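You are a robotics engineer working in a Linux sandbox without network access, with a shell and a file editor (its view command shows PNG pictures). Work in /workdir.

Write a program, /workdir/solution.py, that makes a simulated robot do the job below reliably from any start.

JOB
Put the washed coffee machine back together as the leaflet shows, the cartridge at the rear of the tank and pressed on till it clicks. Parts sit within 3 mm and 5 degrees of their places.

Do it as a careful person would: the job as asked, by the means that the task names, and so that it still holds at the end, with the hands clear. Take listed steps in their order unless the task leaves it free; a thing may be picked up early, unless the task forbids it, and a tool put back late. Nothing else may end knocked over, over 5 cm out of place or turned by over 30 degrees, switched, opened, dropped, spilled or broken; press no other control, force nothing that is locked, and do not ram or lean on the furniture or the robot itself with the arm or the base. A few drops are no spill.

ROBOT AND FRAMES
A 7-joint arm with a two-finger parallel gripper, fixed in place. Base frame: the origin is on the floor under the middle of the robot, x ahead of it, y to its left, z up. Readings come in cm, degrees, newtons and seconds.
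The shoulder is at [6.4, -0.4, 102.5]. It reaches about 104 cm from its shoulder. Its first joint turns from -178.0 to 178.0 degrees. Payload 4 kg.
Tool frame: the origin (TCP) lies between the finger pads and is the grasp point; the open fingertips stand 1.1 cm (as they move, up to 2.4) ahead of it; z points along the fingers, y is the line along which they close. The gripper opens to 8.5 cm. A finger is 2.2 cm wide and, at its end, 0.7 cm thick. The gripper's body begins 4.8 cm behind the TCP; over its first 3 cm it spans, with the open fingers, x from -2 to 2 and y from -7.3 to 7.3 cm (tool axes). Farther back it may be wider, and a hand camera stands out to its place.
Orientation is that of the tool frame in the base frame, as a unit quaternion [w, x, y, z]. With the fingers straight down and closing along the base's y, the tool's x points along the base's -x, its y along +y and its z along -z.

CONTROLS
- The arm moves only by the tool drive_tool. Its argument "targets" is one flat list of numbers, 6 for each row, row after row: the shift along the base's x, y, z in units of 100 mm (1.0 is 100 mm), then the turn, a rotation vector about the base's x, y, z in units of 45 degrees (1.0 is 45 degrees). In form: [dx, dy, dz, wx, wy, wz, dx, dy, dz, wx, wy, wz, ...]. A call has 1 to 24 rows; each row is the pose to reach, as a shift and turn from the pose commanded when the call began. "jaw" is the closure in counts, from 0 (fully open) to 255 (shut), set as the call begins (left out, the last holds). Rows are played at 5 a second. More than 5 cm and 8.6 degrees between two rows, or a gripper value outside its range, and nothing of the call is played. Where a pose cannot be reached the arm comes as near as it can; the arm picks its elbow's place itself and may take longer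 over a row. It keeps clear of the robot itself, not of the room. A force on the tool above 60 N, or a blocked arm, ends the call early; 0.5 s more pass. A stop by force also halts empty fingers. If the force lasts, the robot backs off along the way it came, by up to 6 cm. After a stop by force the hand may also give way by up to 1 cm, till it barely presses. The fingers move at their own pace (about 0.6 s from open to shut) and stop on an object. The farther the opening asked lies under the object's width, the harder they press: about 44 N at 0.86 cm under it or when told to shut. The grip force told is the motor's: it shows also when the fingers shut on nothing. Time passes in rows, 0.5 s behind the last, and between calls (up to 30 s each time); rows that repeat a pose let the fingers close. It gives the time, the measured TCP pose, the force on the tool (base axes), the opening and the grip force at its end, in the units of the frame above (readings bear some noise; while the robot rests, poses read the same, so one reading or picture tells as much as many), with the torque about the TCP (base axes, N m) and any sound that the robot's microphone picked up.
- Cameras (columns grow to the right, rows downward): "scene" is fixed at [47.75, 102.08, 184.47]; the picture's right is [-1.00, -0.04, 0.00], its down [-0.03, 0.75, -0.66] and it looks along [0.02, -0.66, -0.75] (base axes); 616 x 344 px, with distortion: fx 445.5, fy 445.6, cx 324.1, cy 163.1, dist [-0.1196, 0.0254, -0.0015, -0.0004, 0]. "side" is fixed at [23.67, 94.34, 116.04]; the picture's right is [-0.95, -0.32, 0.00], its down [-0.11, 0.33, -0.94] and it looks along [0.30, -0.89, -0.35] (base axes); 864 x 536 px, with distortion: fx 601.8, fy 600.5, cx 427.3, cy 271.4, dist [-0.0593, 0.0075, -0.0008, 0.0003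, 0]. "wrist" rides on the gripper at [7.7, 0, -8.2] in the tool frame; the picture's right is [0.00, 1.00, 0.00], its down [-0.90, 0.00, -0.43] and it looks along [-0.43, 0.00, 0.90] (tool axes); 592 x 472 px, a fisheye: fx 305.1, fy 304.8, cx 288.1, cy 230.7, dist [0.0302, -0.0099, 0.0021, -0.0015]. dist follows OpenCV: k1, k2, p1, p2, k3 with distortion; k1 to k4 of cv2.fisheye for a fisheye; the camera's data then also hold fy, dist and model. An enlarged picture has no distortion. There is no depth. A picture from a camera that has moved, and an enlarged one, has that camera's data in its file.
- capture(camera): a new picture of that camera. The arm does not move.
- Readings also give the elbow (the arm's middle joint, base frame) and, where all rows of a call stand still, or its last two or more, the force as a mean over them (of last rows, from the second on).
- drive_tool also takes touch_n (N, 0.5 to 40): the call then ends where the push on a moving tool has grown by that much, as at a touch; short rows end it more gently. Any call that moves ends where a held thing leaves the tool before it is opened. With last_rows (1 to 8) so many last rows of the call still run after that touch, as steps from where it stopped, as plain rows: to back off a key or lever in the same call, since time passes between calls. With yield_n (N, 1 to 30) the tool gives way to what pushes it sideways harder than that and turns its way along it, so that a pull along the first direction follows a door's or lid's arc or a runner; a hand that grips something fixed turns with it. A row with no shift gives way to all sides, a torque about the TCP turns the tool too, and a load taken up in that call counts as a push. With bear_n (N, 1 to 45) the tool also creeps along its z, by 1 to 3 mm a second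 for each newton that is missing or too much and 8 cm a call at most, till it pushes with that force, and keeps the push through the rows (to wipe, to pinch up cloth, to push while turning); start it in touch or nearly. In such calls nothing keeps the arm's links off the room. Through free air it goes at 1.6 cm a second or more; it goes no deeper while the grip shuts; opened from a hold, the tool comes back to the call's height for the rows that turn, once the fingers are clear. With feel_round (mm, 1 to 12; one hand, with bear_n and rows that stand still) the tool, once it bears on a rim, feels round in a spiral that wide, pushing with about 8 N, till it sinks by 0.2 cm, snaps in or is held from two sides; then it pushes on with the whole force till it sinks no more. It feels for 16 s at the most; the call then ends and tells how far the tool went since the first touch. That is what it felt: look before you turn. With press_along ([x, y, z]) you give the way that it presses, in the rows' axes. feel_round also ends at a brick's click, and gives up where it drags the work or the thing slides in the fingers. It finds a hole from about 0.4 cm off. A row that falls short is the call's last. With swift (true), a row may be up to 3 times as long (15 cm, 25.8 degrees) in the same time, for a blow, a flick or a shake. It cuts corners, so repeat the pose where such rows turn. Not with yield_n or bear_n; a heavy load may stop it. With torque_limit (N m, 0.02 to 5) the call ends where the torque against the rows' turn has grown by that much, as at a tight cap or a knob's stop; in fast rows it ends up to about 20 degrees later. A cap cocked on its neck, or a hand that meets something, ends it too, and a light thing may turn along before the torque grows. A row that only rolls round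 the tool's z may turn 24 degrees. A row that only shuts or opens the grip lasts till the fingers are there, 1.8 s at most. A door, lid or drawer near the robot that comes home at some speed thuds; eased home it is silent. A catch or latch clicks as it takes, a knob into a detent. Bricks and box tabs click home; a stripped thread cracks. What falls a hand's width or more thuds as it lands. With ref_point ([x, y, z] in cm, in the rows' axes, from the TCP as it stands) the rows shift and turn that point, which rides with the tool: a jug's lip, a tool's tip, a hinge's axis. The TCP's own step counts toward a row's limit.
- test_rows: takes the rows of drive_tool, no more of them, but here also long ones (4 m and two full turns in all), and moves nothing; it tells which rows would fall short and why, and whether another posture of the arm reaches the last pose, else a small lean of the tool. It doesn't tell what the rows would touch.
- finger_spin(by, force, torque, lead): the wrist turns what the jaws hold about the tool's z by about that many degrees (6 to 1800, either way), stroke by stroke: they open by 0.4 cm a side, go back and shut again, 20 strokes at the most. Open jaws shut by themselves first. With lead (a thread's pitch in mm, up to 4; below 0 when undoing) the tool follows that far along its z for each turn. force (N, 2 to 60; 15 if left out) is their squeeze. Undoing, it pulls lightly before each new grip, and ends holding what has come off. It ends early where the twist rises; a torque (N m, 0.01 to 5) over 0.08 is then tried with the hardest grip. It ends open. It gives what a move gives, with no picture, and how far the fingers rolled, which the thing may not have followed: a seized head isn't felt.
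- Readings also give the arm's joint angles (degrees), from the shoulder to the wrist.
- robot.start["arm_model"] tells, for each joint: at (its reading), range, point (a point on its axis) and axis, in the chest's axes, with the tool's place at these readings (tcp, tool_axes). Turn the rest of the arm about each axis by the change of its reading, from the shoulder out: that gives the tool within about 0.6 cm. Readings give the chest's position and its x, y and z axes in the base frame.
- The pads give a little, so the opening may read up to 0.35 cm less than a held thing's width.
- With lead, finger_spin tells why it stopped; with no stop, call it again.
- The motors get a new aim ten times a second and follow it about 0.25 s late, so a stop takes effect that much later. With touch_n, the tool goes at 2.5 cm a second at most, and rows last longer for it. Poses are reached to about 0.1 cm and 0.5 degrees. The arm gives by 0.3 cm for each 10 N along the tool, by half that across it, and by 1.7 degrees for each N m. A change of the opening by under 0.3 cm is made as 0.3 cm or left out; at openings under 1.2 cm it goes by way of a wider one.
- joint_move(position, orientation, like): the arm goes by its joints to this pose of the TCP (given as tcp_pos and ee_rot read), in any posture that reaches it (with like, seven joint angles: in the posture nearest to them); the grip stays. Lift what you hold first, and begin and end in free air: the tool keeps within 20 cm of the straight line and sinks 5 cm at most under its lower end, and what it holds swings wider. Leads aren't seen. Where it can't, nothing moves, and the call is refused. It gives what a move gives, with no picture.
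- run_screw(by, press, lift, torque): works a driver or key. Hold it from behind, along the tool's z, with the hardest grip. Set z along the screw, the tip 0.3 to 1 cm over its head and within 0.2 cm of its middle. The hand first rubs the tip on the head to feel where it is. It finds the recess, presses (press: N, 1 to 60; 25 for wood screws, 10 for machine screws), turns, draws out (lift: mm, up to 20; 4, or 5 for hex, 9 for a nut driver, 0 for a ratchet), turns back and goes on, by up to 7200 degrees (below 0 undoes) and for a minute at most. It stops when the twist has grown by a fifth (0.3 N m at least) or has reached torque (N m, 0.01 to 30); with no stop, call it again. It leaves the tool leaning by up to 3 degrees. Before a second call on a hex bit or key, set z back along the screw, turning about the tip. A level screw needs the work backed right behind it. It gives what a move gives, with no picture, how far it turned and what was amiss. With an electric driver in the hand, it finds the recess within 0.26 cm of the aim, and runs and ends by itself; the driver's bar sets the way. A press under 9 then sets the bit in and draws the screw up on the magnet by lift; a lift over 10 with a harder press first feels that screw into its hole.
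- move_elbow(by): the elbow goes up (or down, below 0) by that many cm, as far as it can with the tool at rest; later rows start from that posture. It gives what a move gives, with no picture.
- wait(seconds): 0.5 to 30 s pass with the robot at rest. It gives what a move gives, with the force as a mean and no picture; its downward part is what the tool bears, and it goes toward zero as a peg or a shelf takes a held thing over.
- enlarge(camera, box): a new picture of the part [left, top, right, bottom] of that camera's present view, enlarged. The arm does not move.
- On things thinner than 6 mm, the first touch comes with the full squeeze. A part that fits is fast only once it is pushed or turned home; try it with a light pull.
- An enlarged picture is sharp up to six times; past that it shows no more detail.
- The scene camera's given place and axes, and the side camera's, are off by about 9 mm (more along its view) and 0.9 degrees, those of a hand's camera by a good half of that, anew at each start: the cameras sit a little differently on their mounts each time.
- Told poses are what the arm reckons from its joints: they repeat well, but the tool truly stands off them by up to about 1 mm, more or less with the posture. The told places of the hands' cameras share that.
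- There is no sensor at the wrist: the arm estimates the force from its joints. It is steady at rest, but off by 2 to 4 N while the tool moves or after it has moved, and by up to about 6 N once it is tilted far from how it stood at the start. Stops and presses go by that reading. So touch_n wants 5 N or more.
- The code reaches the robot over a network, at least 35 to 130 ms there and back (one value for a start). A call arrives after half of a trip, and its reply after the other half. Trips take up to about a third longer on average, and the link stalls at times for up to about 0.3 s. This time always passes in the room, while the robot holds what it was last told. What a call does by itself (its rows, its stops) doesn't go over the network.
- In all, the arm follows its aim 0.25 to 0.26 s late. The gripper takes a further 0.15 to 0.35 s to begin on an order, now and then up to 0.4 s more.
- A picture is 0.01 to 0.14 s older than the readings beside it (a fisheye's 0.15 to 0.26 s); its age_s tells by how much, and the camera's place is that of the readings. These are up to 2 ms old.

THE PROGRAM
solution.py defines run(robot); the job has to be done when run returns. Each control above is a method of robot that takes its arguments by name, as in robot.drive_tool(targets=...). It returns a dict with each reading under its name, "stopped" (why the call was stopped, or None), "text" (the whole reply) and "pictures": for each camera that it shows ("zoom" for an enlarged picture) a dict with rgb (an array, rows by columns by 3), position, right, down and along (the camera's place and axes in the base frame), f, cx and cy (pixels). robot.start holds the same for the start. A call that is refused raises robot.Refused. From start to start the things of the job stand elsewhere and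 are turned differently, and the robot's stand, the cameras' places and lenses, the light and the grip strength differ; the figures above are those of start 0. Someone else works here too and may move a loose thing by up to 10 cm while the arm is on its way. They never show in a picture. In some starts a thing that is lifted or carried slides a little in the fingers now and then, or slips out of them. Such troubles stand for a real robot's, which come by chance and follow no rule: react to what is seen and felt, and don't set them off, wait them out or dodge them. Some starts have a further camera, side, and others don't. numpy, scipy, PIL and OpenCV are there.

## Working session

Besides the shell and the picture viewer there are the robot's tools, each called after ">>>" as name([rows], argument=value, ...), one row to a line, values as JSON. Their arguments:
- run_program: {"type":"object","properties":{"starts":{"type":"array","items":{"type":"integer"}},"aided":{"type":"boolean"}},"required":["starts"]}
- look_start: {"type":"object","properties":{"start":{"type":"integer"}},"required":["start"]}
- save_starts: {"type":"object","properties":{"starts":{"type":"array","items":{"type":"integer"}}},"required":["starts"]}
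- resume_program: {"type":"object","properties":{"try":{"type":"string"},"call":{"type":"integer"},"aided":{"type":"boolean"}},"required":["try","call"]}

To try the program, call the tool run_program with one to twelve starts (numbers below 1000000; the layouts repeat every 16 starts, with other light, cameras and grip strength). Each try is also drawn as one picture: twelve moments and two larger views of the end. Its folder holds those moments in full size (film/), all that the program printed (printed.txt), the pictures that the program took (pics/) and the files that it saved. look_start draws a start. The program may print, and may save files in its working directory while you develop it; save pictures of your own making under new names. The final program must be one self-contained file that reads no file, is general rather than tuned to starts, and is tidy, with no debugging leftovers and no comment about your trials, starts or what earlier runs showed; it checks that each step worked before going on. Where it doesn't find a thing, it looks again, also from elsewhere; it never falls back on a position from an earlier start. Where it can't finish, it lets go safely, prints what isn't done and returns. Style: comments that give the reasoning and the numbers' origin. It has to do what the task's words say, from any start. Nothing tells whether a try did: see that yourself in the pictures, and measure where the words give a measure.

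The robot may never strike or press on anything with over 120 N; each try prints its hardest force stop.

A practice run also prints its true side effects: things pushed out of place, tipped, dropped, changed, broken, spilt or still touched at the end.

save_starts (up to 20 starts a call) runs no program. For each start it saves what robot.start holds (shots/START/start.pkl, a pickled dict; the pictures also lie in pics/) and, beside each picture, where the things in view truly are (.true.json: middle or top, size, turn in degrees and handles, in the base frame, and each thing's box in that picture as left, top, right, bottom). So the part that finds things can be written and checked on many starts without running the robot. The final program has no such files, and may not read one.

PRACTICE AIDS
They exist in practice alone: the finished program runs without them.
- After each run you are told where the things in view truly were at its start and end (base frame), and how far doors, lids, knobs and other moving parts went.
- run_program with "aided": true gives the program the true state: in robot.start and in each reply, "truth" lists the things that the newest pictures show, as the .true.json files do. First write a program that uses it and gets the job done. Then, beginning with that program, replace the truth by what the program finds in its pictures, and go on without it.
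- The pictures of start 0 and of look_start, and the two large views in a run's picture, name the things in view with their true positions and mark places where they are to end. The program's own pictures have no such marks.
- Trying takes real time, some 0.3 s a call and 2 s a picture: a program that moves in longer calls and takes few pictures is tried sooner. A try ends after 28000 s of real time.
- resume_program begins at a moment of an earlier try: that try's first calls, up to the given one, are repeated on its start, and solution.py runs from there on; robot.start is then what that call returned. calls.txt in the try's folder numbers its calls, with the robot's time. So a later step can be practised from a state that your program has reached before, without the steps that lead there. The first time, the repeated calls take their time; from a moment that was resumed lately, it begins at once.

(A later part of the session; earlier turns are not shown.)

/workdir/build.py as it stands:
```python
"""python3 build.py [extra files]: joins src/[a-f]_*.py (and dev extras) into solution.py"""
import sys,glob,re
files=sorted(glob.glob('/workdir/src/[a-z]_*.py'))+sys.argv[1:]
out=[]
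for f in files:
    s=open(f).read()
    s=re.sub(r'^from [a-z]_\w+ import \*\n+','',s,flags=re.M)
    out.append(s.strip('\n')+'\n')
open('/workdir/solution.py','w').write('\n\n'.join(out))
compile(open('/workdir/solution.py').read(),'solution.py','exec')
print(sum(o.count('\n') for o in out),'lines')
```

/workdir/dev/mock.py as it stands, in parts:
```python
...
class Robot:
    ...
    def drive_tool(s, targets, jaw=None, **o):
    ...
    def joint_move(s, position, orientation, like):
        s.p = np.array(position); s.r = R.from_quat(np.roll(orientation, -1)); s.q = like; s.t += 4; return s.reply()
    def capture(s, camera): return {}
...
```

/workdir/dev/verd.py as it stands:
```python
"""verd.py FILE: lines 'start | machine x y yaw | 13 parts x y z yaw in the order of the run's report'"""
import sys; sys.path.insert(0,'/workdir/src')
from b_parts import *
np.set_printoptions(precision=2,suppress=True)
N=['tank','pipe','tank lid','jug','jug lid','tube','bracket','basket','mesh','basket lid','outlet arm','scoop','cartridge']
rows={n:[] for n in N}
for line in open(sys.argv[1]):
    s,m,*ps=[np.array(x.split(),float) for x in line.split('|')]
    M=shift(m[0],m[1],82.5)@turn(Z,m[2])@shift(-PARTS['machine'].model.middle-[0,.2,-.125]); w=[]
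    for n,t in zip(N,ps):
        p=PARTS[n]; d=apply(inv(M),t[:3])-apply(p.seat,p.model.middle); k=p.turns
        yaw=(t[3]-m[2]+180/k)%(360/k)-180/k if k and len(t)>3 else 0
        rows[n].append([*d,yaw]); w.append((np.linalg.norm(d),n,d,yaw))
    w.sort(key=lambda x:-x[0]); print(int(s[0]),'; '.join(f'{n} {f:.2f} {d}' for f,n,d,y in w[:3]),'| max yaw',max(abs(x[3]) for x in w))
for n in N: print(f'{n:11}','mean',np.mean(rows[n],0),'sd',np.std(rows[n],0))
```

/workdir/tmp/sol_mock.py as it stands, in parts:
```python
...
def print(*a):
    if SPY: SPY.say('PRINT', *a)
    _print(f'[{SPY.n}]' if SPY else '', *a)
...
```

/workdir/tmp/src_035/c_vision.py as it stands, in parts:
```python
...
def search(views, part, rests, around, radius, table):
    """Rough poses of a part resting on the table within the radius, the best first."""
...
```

```bash
cd /workdir; cat > tmp/v035.txt <<'EOF'
2020|68.0 15.1 -95|68.7 23.6 90.0 -95|68.7 23.6 91.2|68.7 23.6 95.6 -95|67.4 8.2 80.6 -95|67.5 10.1 85.0|67.5 10.2 82.8|67.8 12.5 89.3 -95|67.5 10.2 90.2|67.5 10.2 90.0|67.5 10.2 94.5|68.2 16.9 97.0 -95|63.0 17.7 81.2 -95|71.9 23.3 89.8
2021|54.3 1.8 -91|54.4 10.2 90.0 -91|54.4 10.3 91.2|54.3 10.3 95.6 89|54.2 -5.1 80.6 -91|54.3 -3.1 85.0|54.3 -3.1 82.8|54.3 -0.8 89.3 -91|54.2 -3.1 90.2|54.3 -3.1 90.0|54.2 -3.1 94.5|54.3 3.6 97.0 -91|49.2 4.0 81.2 -93|57.6 10.2 89.7
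2022|67.3 10.4 92|67.5 1.9 90.0 91|67.5 2.0 91.2|67.5 1.9 95.6 -89|67.1 17.3 80.6 92|67.1 15.4 85.0|67.1 15.4 82.8|67.2 13.0 89.3 92|67.1 15.4 90.2|67.2 15.5 90.0|67.1 15.4 94.5|67.3 8.7 97.0 92|72.5 8.4 81.2 91|64.3 1.9 89.7
2023|50.3 38.8 -34|43.3 43.6 90.0 -34|43.3 43.6 91.2|43.3 43.6 95.6 -34|56.1 34.8 80.6 -34|54.4 36.0 85.0|54.4 36.0 82.8|52.5 37.3 89.3 -34|54.4 35.9 90.2|54.5 35.7 90.0|54.4 35.8 94.5|48.8 39.7 97.0 -35|45.6 35.7 81.3 -35|45.1 46.2 89.7
2025|64.0 2.1 -80|62.5 10.5 90.0 -79|62.5 10.4 91.2|62.5 10.5 95.6 -79|65.3 -4.8 80.6 -80|64.9 -2.9 85.0|64.9 -2.9 82.8|64.4 -0.4 89.3 -80|64.8 -2.7 90.2|64.9 -2.8 90.0|64.8 -2.8 94.5|63.6 3.8 97.0 -80|58.5 3.4 81.2 -81|65.6 11.1 89.8
2026|59.4 -6.3 -92|59.6 2.2 90.0 -92|59.6 2.2 91.2|59.7 2.2 95.6 88|59.2 -13.3 80.6 -92|59.3 -11.4 85.0|59.2 -11.4 82.8|59.3 -8.9 89.3 -92|59.2 -11.3 90.2|59.3 -11.3 90.0|59.2 -11.3 94.5|59.4 -4.6 97.0 -92|54.3 -4.0 81.2 -92|62.8 2.1 89.8
2027|55.3 41.5 -49|49.7 47.9 90.0 -49|49.7 47.9 91.2|49.7 47.9 95.6 -49|59.9 36.3 80.6 -50|58.8 37.8 85.0|58.7 37.8 82.8|57.0 39.6 89.3 -49|58.6 37.9 90.2|58.6 37.9 90.0|58.7 37.8 94.5|54.1 42.8 97.0 -48|50.0 39.9 81.2 -49|52.2 50.0 89.8
2028|67.9 17.8 -89|67.7 26.3 90.0 -89|67.7 26.3 91.2|67.7 26.3 95.6 -89|68.1 10.9 80.6 -89|68.0 12.8 85.0|67.9 12.9 82.8|68.0 15.2 89.3 -89|68.0 12.9 90.2|68.0 12.9 90.0|67.9 12.8 94.5|67.8 19.5 97.0 -89|62.7 19.9 81.2 -89|70.9 26.4 89.7
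2031|79.1 17.0 -1|70.5 17.2 90.0 -1|70.5 17.2 91.2|70.5 17.2 95.6 -1|86.0 16.9 80.6 -1|84.1 17.0 85.0|84.1 16.9 82.8|81.7 16.9 89.3 -1|84.1 16.9 90.2|84.1 16.9 90.0|84.1 16.9 94.5|77.3 17.0 97.0 -1|76.8 11.8 81.2 -1|70.6 20.4 89.7
EOF
cd dev; python3 verd.py ../tmp/v035.txt | head -9; ls ../runs/035_start2024 ../runs/035_start2024/pics | head -30; cat ../runs/035_start2024/calls.txt | cut -c1-120 | sed -n 45,190p | grep -v enlarge | head -5
```

```text
2020 basket 0.12 [-0.08 -0.07 -0.07]; outlet arm 0.12 [-0.06  0.04 -0.1 ]; scoop 0.11 [ 0.05 -0.01 -0.1 ] | max yaw 0
2021 tank lid 0.16 [ 0.   -0.15 -0.07]; scoop 0.15 [ 0.09  0.06 -0.1 ]; mesh 0.14 [-0.1   0.09 -0.03] | max yaw 2.0
2022 cartridge 0.15 [0.11 0.09 0.  ]; pipe 0.14 [0.1  0.09 0.  ]; mesh 0.13 [ 0.1  -0.08 -0.03] | max yaw 1.0
2023 mesh 0.31 [ 0.22 -0.22 -0.03]; basket lid 0.23 [ 0.13 -0.19 -0.03]; jug 0.23 [ 0.21 -0.07 -0.03] | max yaw 1.0
2025 jug 0.21 [ 0.19  0.08 -0.03]; basket 0.16 [-0.13 -0.05 -0.07]; cartridge 0.15 [-0.09 -0.06  0.1 ] | max yaw 1.0
2026 jug 0.18 [ 0.17  0.04 -0.03]; cartridge 0.14 [-0.01 -0.1   0.1 ]; scoop 0.13 [ 0.08  0.02 -0.1 ] | max yaw 0.0
2027 jug lid 0.23 [0.09 0.21 0.  ]; scoop 0.19 [-0.07  0.15 -0.1 ]; basket 0.19 [-0.12  0.13 -0.07] | max yaw 1.0
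2028 tube 0.13 [-0.1  -0.09 -0.  ]; outlet arm 0.13 [ 0.05 -0.07 -0.1 ]; basket 0.12 [-0.1   0.01 -0.07] | max yaw 0
2031 tank lid 0.13 [-0.1   0.05 -0.07]; outlet arm 0.12 [-0.05 -0.03 -0.1 ]; tank 0.11 [-0.1   0.05  0.  ] | max yaw 0.0
../runs/035_start2024:
calls.txt
film
film.png
pics
printed.txt
solution.py

../runs/035_start2024/pics:
000_scene.json
000_scene.png
000_side.json
000_side.png
000_wrist.json
000_wrist.png
005_zoom.json
005_zoom.png
008_zoom.json
008_zoom.png
012_zoom.json
012_zoom.png
015_zoom.json
015_zoom.png
019_zoom.json
019_zoom.png
022_zoom.json
022_zoom.png
026_zoom.json
026_zoom.png
029_zoom.json
46 75.9 s joint_move
47 76.7 s drive_tool
49 79.5 s joint_move
50 80.4 s drive_tool
52 83.4 s joint_move
```

View /workdir/runs/035_start2024/film.png

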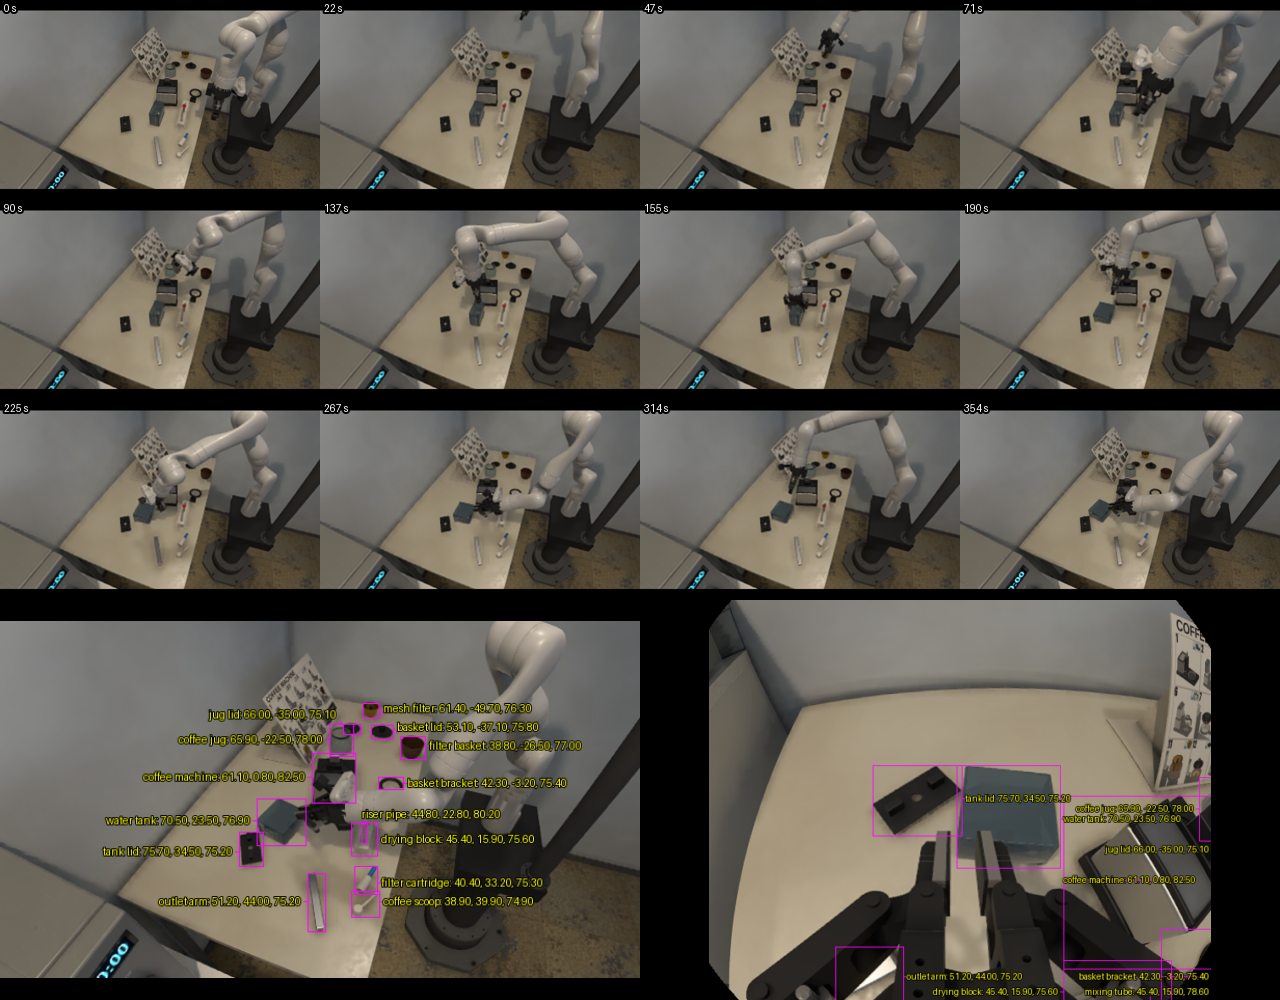

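```bash
cd /workdir; awk '$1>=60' runs/035_start2024/calls.txt | awk '{printf "%s:%s ", $1, substr($4,1,3)} END {print ""}'; python3 - <<'EOF'
import glob,cv2,numpy as np,re
fs=[f for f in sorted(glob.glob('/workdir/runs/035_start2024/pics/*_zoom.png')) if int(re.search(r'(\d+)_zoom',f)[1])>=75]
print([int(re.search(r'(\d+)_zoom',f)[1]) for f in fs])
ims=[]
for f in fs[-30:]:
    im=cv2.resize(cv2.imread(f),(300,300),interpolation=cv2.INTER_AREA); cv2.putText(im,f[-12:-9],(5,20),0,.6,(0,255,255),2); ims.append(im)
while len(ims)%6: ims.append(0*ims[0])
cv2.imwrite('/workdir/tmp/a.png',np.vstack([np.hstack(ims[i:i+6]) for i in range(0,len(ims),6)]))
EOF
cat dev/resume.py; cat dev/dropper.py
```

```text
60:dri 61:enl 62:joi 63:dri 64:enl 65:joi 66:dri 67:enl 68:joi 69:dri 70:enl 71:enl 72:dri 73:enl 74:dri 75:enl 76:dri 77:dri 78:dri 79:enl 80:dri 81:dri 82:joi 83:dri 84:dri 85:enl 86:joi 87:dri 88:enl 89:joi 90:joi 91:dri 92:enl 93:joi 94:dri 95:enl 96:joi 97:dri 98:enl 99:joi 100:dri 101:enl 102:joi 103:dri 104:enl 105:joi 106:dri 107:enl 108:joi 109:joi 110:dri 111:enl 112:joi 113:dri 114:enl 115:joi 116:dri 117:enl 118:joi 119:dri 120:enl 121:joi 122:dri 123:enl 124:joi 125:dri 126:enl 127:joi 128:joi 129:dri 130:enl 131:joi 132:dri 133:enl 134:joi 135:dri 136:enl 137:joi 138:dri 139:enl 140:joi 141:joi 142:dri 143:enl 144:enl 145:dri 146:enl 147:dri 148:enl 149:dri 150:dri 151:dri 152:dri 153:dri 154:joi 155:joi 156:dri 157:dri 158:enl 159:joi 160:dri 161:enl 162:joi 163:joi 164:dri 165:enl 166:joi 167:dri 168:enl 169:joi 170:dri 171:enl 172:joi 173:dri 174:enl 175:joi 176:joi 177:dri 178:enl 179:enl 180:dri 181:enl 182:dri 183:enl 184:dri 185:dri 186:dri 187:dri 188:dri 
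[78, 82, 86, 87, 89, 91, 96, 103, 106, 111, 114, 118, 121, 125, 128, 133, 136, 139, 143, 146, 150, 154, 157, 161, 164, 169, 170, 172, 174, 186, 189, 193, 197, 200, 203, 207, 208, 211, 213]
"""resume.py RUN CALL : builds solution.py that goes on from the saved state at that call"""
from show import *
d=loadrun(sys.argv[1]); n=int(sys.argv[2])
st=[s for s in d['shots'] if s['kind']=='state' and s['n']==n][0]
start=dict(d['start']); start['pictures']={k:dict(v,rgb=np.asarray(v['rgb'])) for k,v in start['pictures'].items() if k!='side'}
import zlib,base64
open('/workdir/tmp/res.py','w').write('import zlib, base64\nRESUME = zlib.decompress(base64.b64decode(%r))\n'%base64.b64encode(zlib.compress(pickle.dumps(dict(start=start,state=st)))))
os.system('cd /workdir && python3 build.py dev/truthpose.py dev/spy.py tmp/res.py')
# dev only: opens the fingers part way through a carry, to practise the recovery
DROP = dict(left=None, count=collections.Counter(), rng=None, log=[])
def _cut(poses, arm):
    pts = np.array([arm.pose[:3, 3]] + [p[:3, 3] for p in poses]); gone = np.cumsum(np.linalg.norm(np.diff(pts, axis=0), axis=1))
    if gone[-1] < DROP['left']: DROP['left'] -= gone[-1]; return None
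    return int(np.argmax(gone >= DROP['left'])) + 1
def _drop(arm):
    DROP['left'] = None; name = JOB.held; model, pose = JOB.in_hand()[0]; w = arm.opening
    DROP['count'][name] += 1
    arm.open_to(w + 0.5); arm.open_to(max(w - 1.2, 0))
    SPY.capture(camera='scene'); SPY.capture(camera='wrist')
    if not SPY.things: return
    t = [t for t in SPY.things.values() if TRUTH_NAMES.get(t['name']) == name][0]; m = apply(pose, model.middle)
    print('DROP', name, 'h %.0f' % (apply(pose, model.points)[:, 2].min() - 74), 'went %.0f' % np.linalg.norm((m - t['centre'])[:2]), 'z %.1f' % (t['centre'][2] - 74), 'tilt', t.get('tilt'), '' if t['name'] in SPY.fresh else 'UNSEEN')
_play, _swing, _travel, _put = Arm.play, Arm.swing, Job.travel, Job.put
def play(self, poses, **o):
    poses = list(poses)
    if DROP.get('on') and DROP['left'] is not None and (k := _cut(poses, self)):
        r = _play(self, poses[:k], **o); _drop(self); return r
    return _play(self, poses, **o)
def swing(self, angles, pose):
    if DROP.get('on') and DROP['left'] is not None:
        way = self.forward(angles); k = _cut(way, self); DROP['on'] = False
        try:
            if k: r = _swing(self, angles[:max(k, 2)], way[max(k, 2) - 1]); _drop(self); return r
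            return _swing(self, angles, pose)
        finally: DROP['on'] = True
    return _swing(self, angles, pose)
def travel(self, *a, **k):
    DROP['on'] = bool(self.held)
    try: return _travel(self, *a, **k)
    finally: DROP['on'] = False; DROP['left'] = None
def put(self, name, to_seat):
    if DROP['rng'] is None: DROP['rng'] = np.random.default_rng(int(abs(SPY.start['pictures']['scene']['position'][0]) * 1000))
    DROP['left'] = DROP['rng'].uniform(6, 50) if DROP['count'][name] < 1 and DROP['rng'].random() < DROP_SHARE else None
    return _put(self, name, to_seat)
Arm.play, Arm.swing, Job.travel, Job.put = play, swing, travel, put
DROP_SHARE = 0.85
```

View /workdir/tmp/a.png

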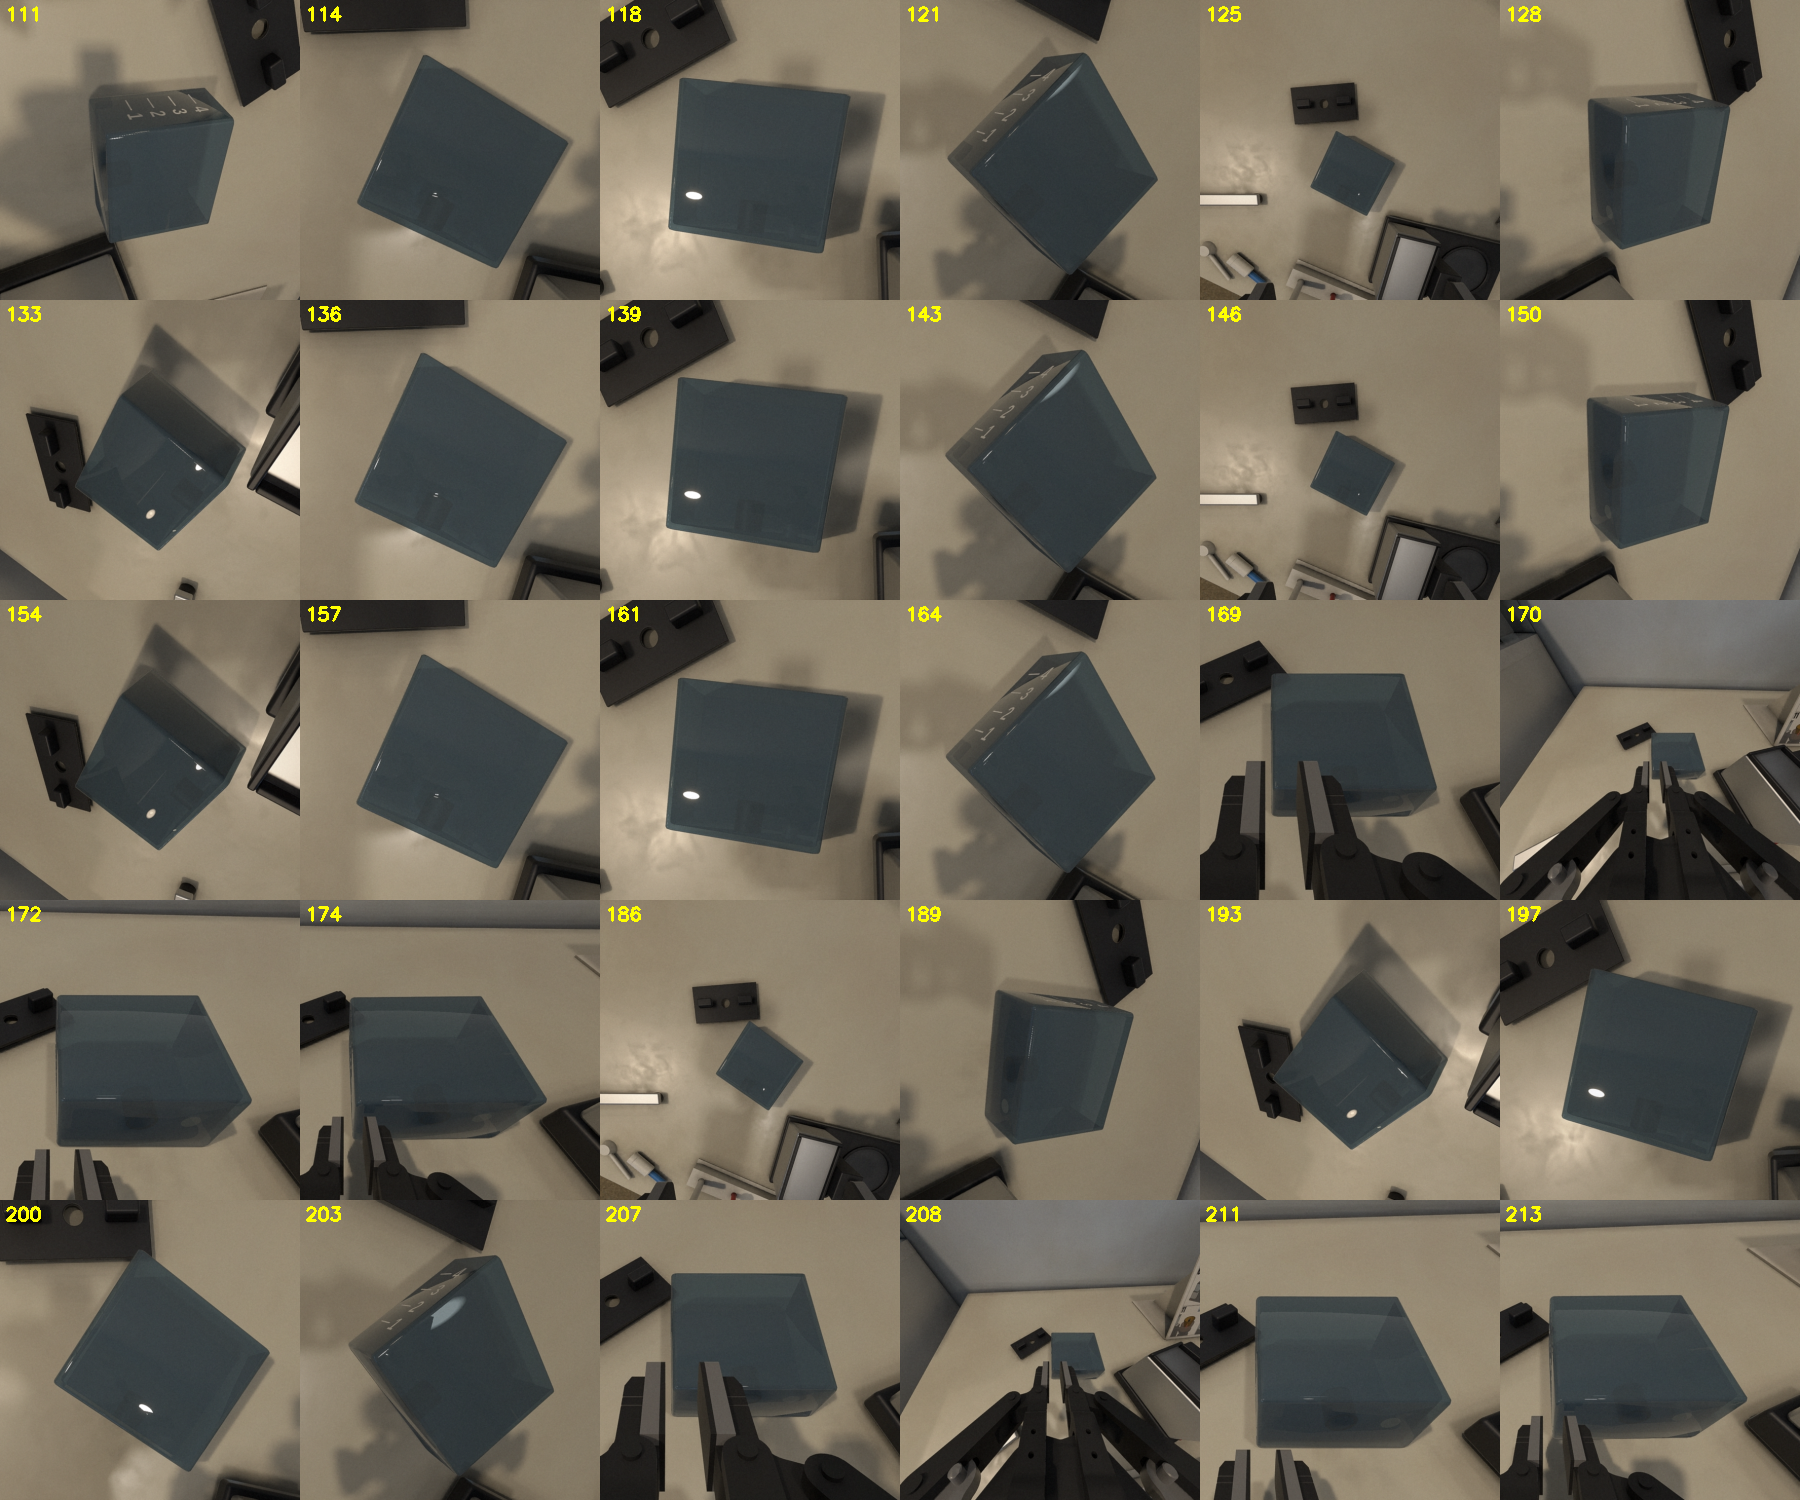

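```bash
cd /workdir; cat > solution.py <<'EOF'
import numpy as np
def run(robot):
    def tank():
        r=robot.capture(camera='wrist'); r2=robot.capture(camera='scene')
        t=[t for t in r['truth']+r2['truth'] if t['name']=='water tank'][0]
        print('tank',t['centre'],t['yaw'],t.get('tilt')); return np.array(t['centre'])
    def go(p):
        return robot.joint_move(position=list(map(float,p)),orientation=[0,0,1,0],like=[15,30,0,70,0,80,100])
    for force,jaw,ang,drag in ((6,0,-60,(0,0)),(15,0,-60,(0,0)),(10,0,60,(-3,0)),(25,0,60,(0,0))):
        c=tank()
        r=go(c+[0,0,8]); robot.drive_tool(targets=[0.]*30,jaw=jaw)
        r=robot.drive_tool(targets=sum([[0,0,-0.025*k,0,0,0] for k in range(1,25)],[]),touch_n=6)
        print('touch',r['tcp_pos'],r['contact_force'],r['stopped'])
        r=robot.drive_tool(targets=[0.]*6*6,bear_n=force)
        n=12
        r=robot.drive_tool(targets=sum([[drag[0]/10*k/n,drag[1]/10*k/n,0,0,0,ang/45*k/n] for k in list(range(1,n+1))+[n]],[]),bear_n=force)
        print(force,ang,drag,r['tcp_pos'],r['contact_force'],r['wrist_torque'],r['gripper_width'],r['stopped'])
        robot.drive_tool(targets=sum([[0,0,0.2*k,0,0,0] for k in range(1,6)],[]))
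    tank()
EOF
```

```text
(no output)
```

>>> resume_program(try="035_start2024", call=123, aided=true)

```text
start 2024: the program ran to its end; ended at 302 s after 34 calls; force stops 1, the hardest at 62 N; side effects: none; picture: runs/036_start2024/film.png
truly, at the start (base frame, cm): coffee machine middle [61.1, 0.8, 82.5], turned -74.0 degrees; water tank middle [59.5, 23.9, 79.0], turned -176.0 degrees; riser pipe middle [44.8, 22.8, 80.2], turned -85.0 degrees; tank lid middle [75.7, 34.5, 75.2], turned -146.0 degrees; coffee jug middle [65.9, -22.5, 78.0], turned -94.0 degrees; jug lid middle [66.0, -35.0, 75.1], turned -90.0 degrees; mixing tube middle [45.4, 15.9, 78.6], turned -85.0 degrees; basket bracket middle [42.3, -3.2, 75.4], turned -91.0 degrees; filter basket middle [38.8, -26.5, 77.0], turned 29.0 degrees; mesh filter middle [61.4, -49.7, 76.3], turned 155.0 degrees; basket lid middle [53.1, -37.1, 75.8], turned -68.0 degrees; outlet arm middle [51.2, 44.0, 75.2], turned 120.0 degrees; coffee scoop middle [38.9, 39.9, 74.9], turned 151.0 degrees; filter cartridge middle [40.4, 33.2, 75.3], turned -104.0 degrees; drying block middle [45.4, 15.9, 75.6], turned -85.0 degrees
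truly, at the end (base frame, cm): coffee machine middle [61.1, 0.8, 82.5], turned -74.0 degrees; water tank middle [64.4, 24.5, 76.9], turned -35.0 degrees; riser pipe middle [44.8, 22.8, 80.2], turned -85.0 degrees; tank lid middle [75.7, 34.5, 75.2], turned -146.0 degrees; coffee jug middle [65.9, -22.5, 78.0], turned -94.0 degrees; jug lid middle [66.0, -35.0, 75.1], turned -90.0 degrees; mixing tube middle [45.4, 15.9, 78.6], turned -85.0 degrees; basket bracket middle [42.3, -3.2, 75.4], turned -91.0 degrees; filter basket middle [38.8, -26.5, 77.0], turned 29.0 degrees; mesh filter middle [61.4, -49.7, 76.3], turned 155.0 degrees; basket lid middle [53.1, -37.1, 75.8], turned -68.0 degrees; outlet arm middle [51.2, 44.0, 75.2], turned 120.0 degrees; coffee scoop middle [38.9, 39.9, 74.9], turned 151.0 degrees; filter cartridge middle [40.4, 33.2, 75.3], turned -104.0 degrees; drying block middle [45.4, 15.9, 75.6], turned -85.0 degrees
truly, parts that move: microwave start button slides from 0 (shut) to 2 (open) mm: -0 at the start, -0 to -0 on the way, -0 at the end
tank [67.6, 24.3, 76.9] -6.0 90
touch [67.62, 24.34, 80.89] [0.4, -0.1, 1.7] stopped in row 19: the force on the tool changed by as much as was asked; the commanded pose now lies on the row's line, as far along as the tool got
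6 -60 (0, 0) [67.69, 24.28, 80.87] [0.3, -0.7, 6.0] [0.13, 0.19, 0.02] 8.56 None
tank [67.5, 24.6, 76.9] -74.0 90
touch [67.53, 24.59, 80.88] [0.7, 0.3, 0.7] stopped in row 19: the force on the tool changed by as much as was asked; the commanded pose now lies on the row's line, as far along as the tool got
15 -60 (0, 0) [67.82, 24.85, 80.72] [-1.0, -0.3, 13.6] [0.01, -0.22, 0.22] 8.72 None
tank [67.9, 24.9, 76.9] -128.0 90
touch [67.92, 24.93, 80.88] [-0.3, 0.0, 5.3] stopped in row 19: the force on the tool changed by as much as was asked; the commanded pose now lies on the row's line, as far along as the tool got
10 60 (-3, 0) [65.4, 24.93, 80.74] [-2.2, -0.9, 7.9] [0.0, 0.17, -0.11] 8.64 None
tank [65.4, 24.8, 76.9] -79.0 90
touch [65.41, 24.82, 80.9] [-1.2, 0.4, 1.5] stopped in row 19: the force on the tool changed by as much as was asked; the commanded pose now lies on the row's line, as far along as the tool got
25 60 (0, 0) [64.53, 24.54, 80.87] [0.3, -1.2, 4.1] [0.24, 0.21, -0.04] 8.56 stopped in row 12: the force on the tool passed its limit at 62 N (the readings are from after the stop); the commanded pose is now the measured one
tank [64.4, 24.5, 76.9] -35.0 90
```

```bash
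cd /workdir; cp tmp/sol_035.py solution.py; cat dev/data.py; cat runs/035_start2024/pics/172_zoom.json; cat dev/stopcart.py; cat dev/truthpose.py; sed -n 80,140p dev/spy.py
```

```text
import sys,pickle,time,glob,os; sys.path.insert(0,'/workdir/src')
from c_vision import *
from PIL import Image
np.set_printoptions(suppress=True,precision=2,linewidth=200)
class Cam: 
    def __init__(s): s.mount=np.eye(4)
def mkview(v,cam):
    t=v['told']; cam.on_tool=inv(v['tool'])@t; w=View(dict(rgb=v['rgb'],position=t[:3,3],right=t[:3,0],down=t[:3,1],along=t[:3,2],f=v['f'],cx=v['centre'][0],cy=v['centre'][1]),cam,v['tool'],v['opening']); w.kind=v.get('kind'); return w
exec(open('/workdir/dev/truthpose.py').read())
import json
def start_truth(s):
    th={}
    for f in glob.glob(f'/workdir/shots/{s%16}/pics/*.true.json'):
        for t in json.load(open(f))['things']: th[t['name']]=t
    return truth_poses(th.values())
def load(run):
    d=pickle.load(open(f'/workdir/runs/{run}/survey.pkl','rb')); cam=Cam()
    cam.table=d['table']; d['cam']=cam; d['start']=start_truth(int(run.split('start')[1])); d['views']=[mkview(v,cam) for v in d['views']]; return d
def draw(view,bodies,others=(),size=480,gamma=.8):
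    im=cv2.resize(((view.rgb/255.)**gamma*255).astype(np.uint8),(size,size),interpolation=cv2.INTER_CUBIC); k=size/view.size[0]
    for b in bodies:
        e=view.edges(b,list(bodies)+list(others))
        for (u,v) in (view.pixels(apply(b[1],e['points']))+.5)*k-.5:
            if 0<=u<size-1 and 0<=v<size-1: im[int(round(v)),int(round(u))]=(0,255,0); im[min(int(round(v))+1,size-1),int(round(u))]=(255,0,255)
    return im
def sheet(ims,cols=4,out='/workdir/tmp/a.png'):
    ims=list(ims)
    while len(ims)%cols: ims.append(ims[0]*0)
    Image.fromarray(np.vstack([np.hstack(ims[i:i+cols]) for i in range(0,len(ims),cols)])).save(out)
RUNS=sorted(r.split('/')[-2] for r in glob.glob('/workdir/runs/*/survey.pkl') if '009_' not in r)
def level(model,pose): return shift(*apply(pose,model.middle)[:2],pose[2,3])
{"position": [53.23, 29.03, 91.56], "right": [0.0459, -0.9989, 0.0017], "down": [-0.8261, -0.0389, -0.5622], "along": [0.5617, 0.0245, -0.827], "f": 538.2, "cx": 101.2, "cy": 416.9, "age_s": 0.211}_step = Job.step
def step(self):
    if 'cartridge' in self.checked: raise Missing('dev stop')
    return _step(self)
Job.step = step
def verdict():
    SPY.capture(camera='wrist')
    return errors(['cartridge']) + str(JOB.checked)
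TRUTH_NAMES = {'coffee machine': 'machine', 'water tank': 'tank', 'riser pipe': 'pipe', 'tank lid': 'tank lid', 'coffee jug': 'jug', 'jug lid': 'jug lid',
  'mixing tube': 'tube', 'basket bracket': 'bracket', 'filter basket': 'basket', 'mesh filter': 'mesh', 'basket lid': 'basket lid', 'outlet arm': 'outlet arm',
  'coffee scoop': 'scoop', 'filter cartridge': 'cartridge', 'drying block': 'block', 'leaflet': 'leaflet'}
def truth_poses(things):
    out = {}
    for t in things:
        n = TRUTH_NAMES.get(t['name'])
        if n is None: continue
        R = turn(Z, t['yaw'])
        if n == 'cartridge': R = R @ turn(Y, t['tilt'])
        if n == 'scoop': R = R @ turn(X, t['tilt'])
        out[n] = shift(t['centre']) @ R @ shift(-PARTS[n].model.middle)
    if 'block' not in out and 'tube' in out: out['block'] = out['tube'] @ shift(0, 0, -.4)
    return out
    JOB = self; _init(self, robot)
Job.__init__ = init
traced(Planner, 'next_step', lambda s, r, *a: describe(s))
traced(Job, 'survey', lambda s, r: 'mount ' + str(s.camera.mount[:3, 3]) + str(rotvec(s.camera.mount)) + f' h {s.scene.height:.2f} lost {list(s.lost)}')
for _n in ('take', 'put'): traced(Job, _n, lambda s, r, n, *a: errors([n, 'machine']), True)
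for _n in ('refit', 'line_up', 'measure', 'sits', 'tell_ends', 'find', 'find_in_holder', 'settle'): traced(Job, _n, lambda s, r, n, *a: f'{r} ' + errors(dict.fromkeys([n, PARTS[n].carrier] if s.held == n else [n])))
traced(Job, 'refit_held', lambda s, r, *a: f'{r} ' + errors([s.held]))
for _n in ('lower', 'press'): traced(Job, _n, lambda s, r, *a: r)
for _n in ('travel', 'calibrate', 'let_go', 'review', 'straighten'): traced(Job, _n)
def verdict():
    """true end places against the seats (needs aided)"""
    if not SPY.things: return ''
    for cam in ('wrist', 'scene'): SPY.capture(camera=cam)
    T = {TRUTH_NAMES.get(k): t for k, t in SPY.things.items()}
    m = T['machine']; M = shift(m['centre']) @ turn(Z, m['yaw']) @ shift(-PARTS['machine'].model.middle - [0, 0.2, -0.125]); out = []
    for n in ORDER:
        p = PARTS[n]; t = T.get(n)
        if t is None: out.append(n + ' ?'); continue
        d = apply(inv(M), t['centre']) - apply(p.seat, p.model.middle); k = p.turns
        yaw = (t['yaw'] - m['yaw'] + 180 / k) % (360 / k) - 180 / k if k else 0
        if np.linalg.norm(d) > 0.22 or abs(yaw) > 2.5 or t.get('tilt', 0) > 2: out.append(f"{n} {d} yaw {yaw:.0f} tilt {t.get('tilt')}")
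    return 'OFF: ' + '; '.join(out)
_print = print
def print(*a):
    if SPY: SPY.say('PRINT', *a)
    _print(f'[{SPY.n}]' if SPY else '', *a)
_run = run
def run(robot):
    global SPY
    SPY = Spy(robot)
    try:
        if 'RESUME' in globals():
            first = pickle.loads(RESUME); SPY.start = first['start']; st = first['state']; SPY.n = st['n']; SPY.things = st['things']
            def survey(self):
                self.arm.note(SPY.drive_tool(targets=[0.0] * 6)); self.scene.poses, self.scene.bases = st['poses'], st['bases']; self.scene.table[:] = st['table']; self.camera.mount = st['mount']
                self.held, self.grip, self.width, self.lost = st['held'], st['grip'], st['width'], st['lost']; vars(self).update(st['extra'])
            Job.survey = survey
        _run(SPY)
    except Exception:
        SPY.say(traceback.format_exc()); print(traceback.format_exc()[-400:])
    finally:
        if JOB is not None and hasattr(JOB, 'lost'): SHOTS.append(dict(kind='state', what='end', args=[], **state()))
        pickle.dump(dict(shots=SHOTS, start={k: v for k, v in SPY.start.items()}), open('shots.pkl', 'wb'))
        try: print(verdict())
        except Exception as e: print('verdict', repr(e))
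        print('calls', SPY.n, 'time', SPY.t, 'cpu', round(_time.process_time()))
```

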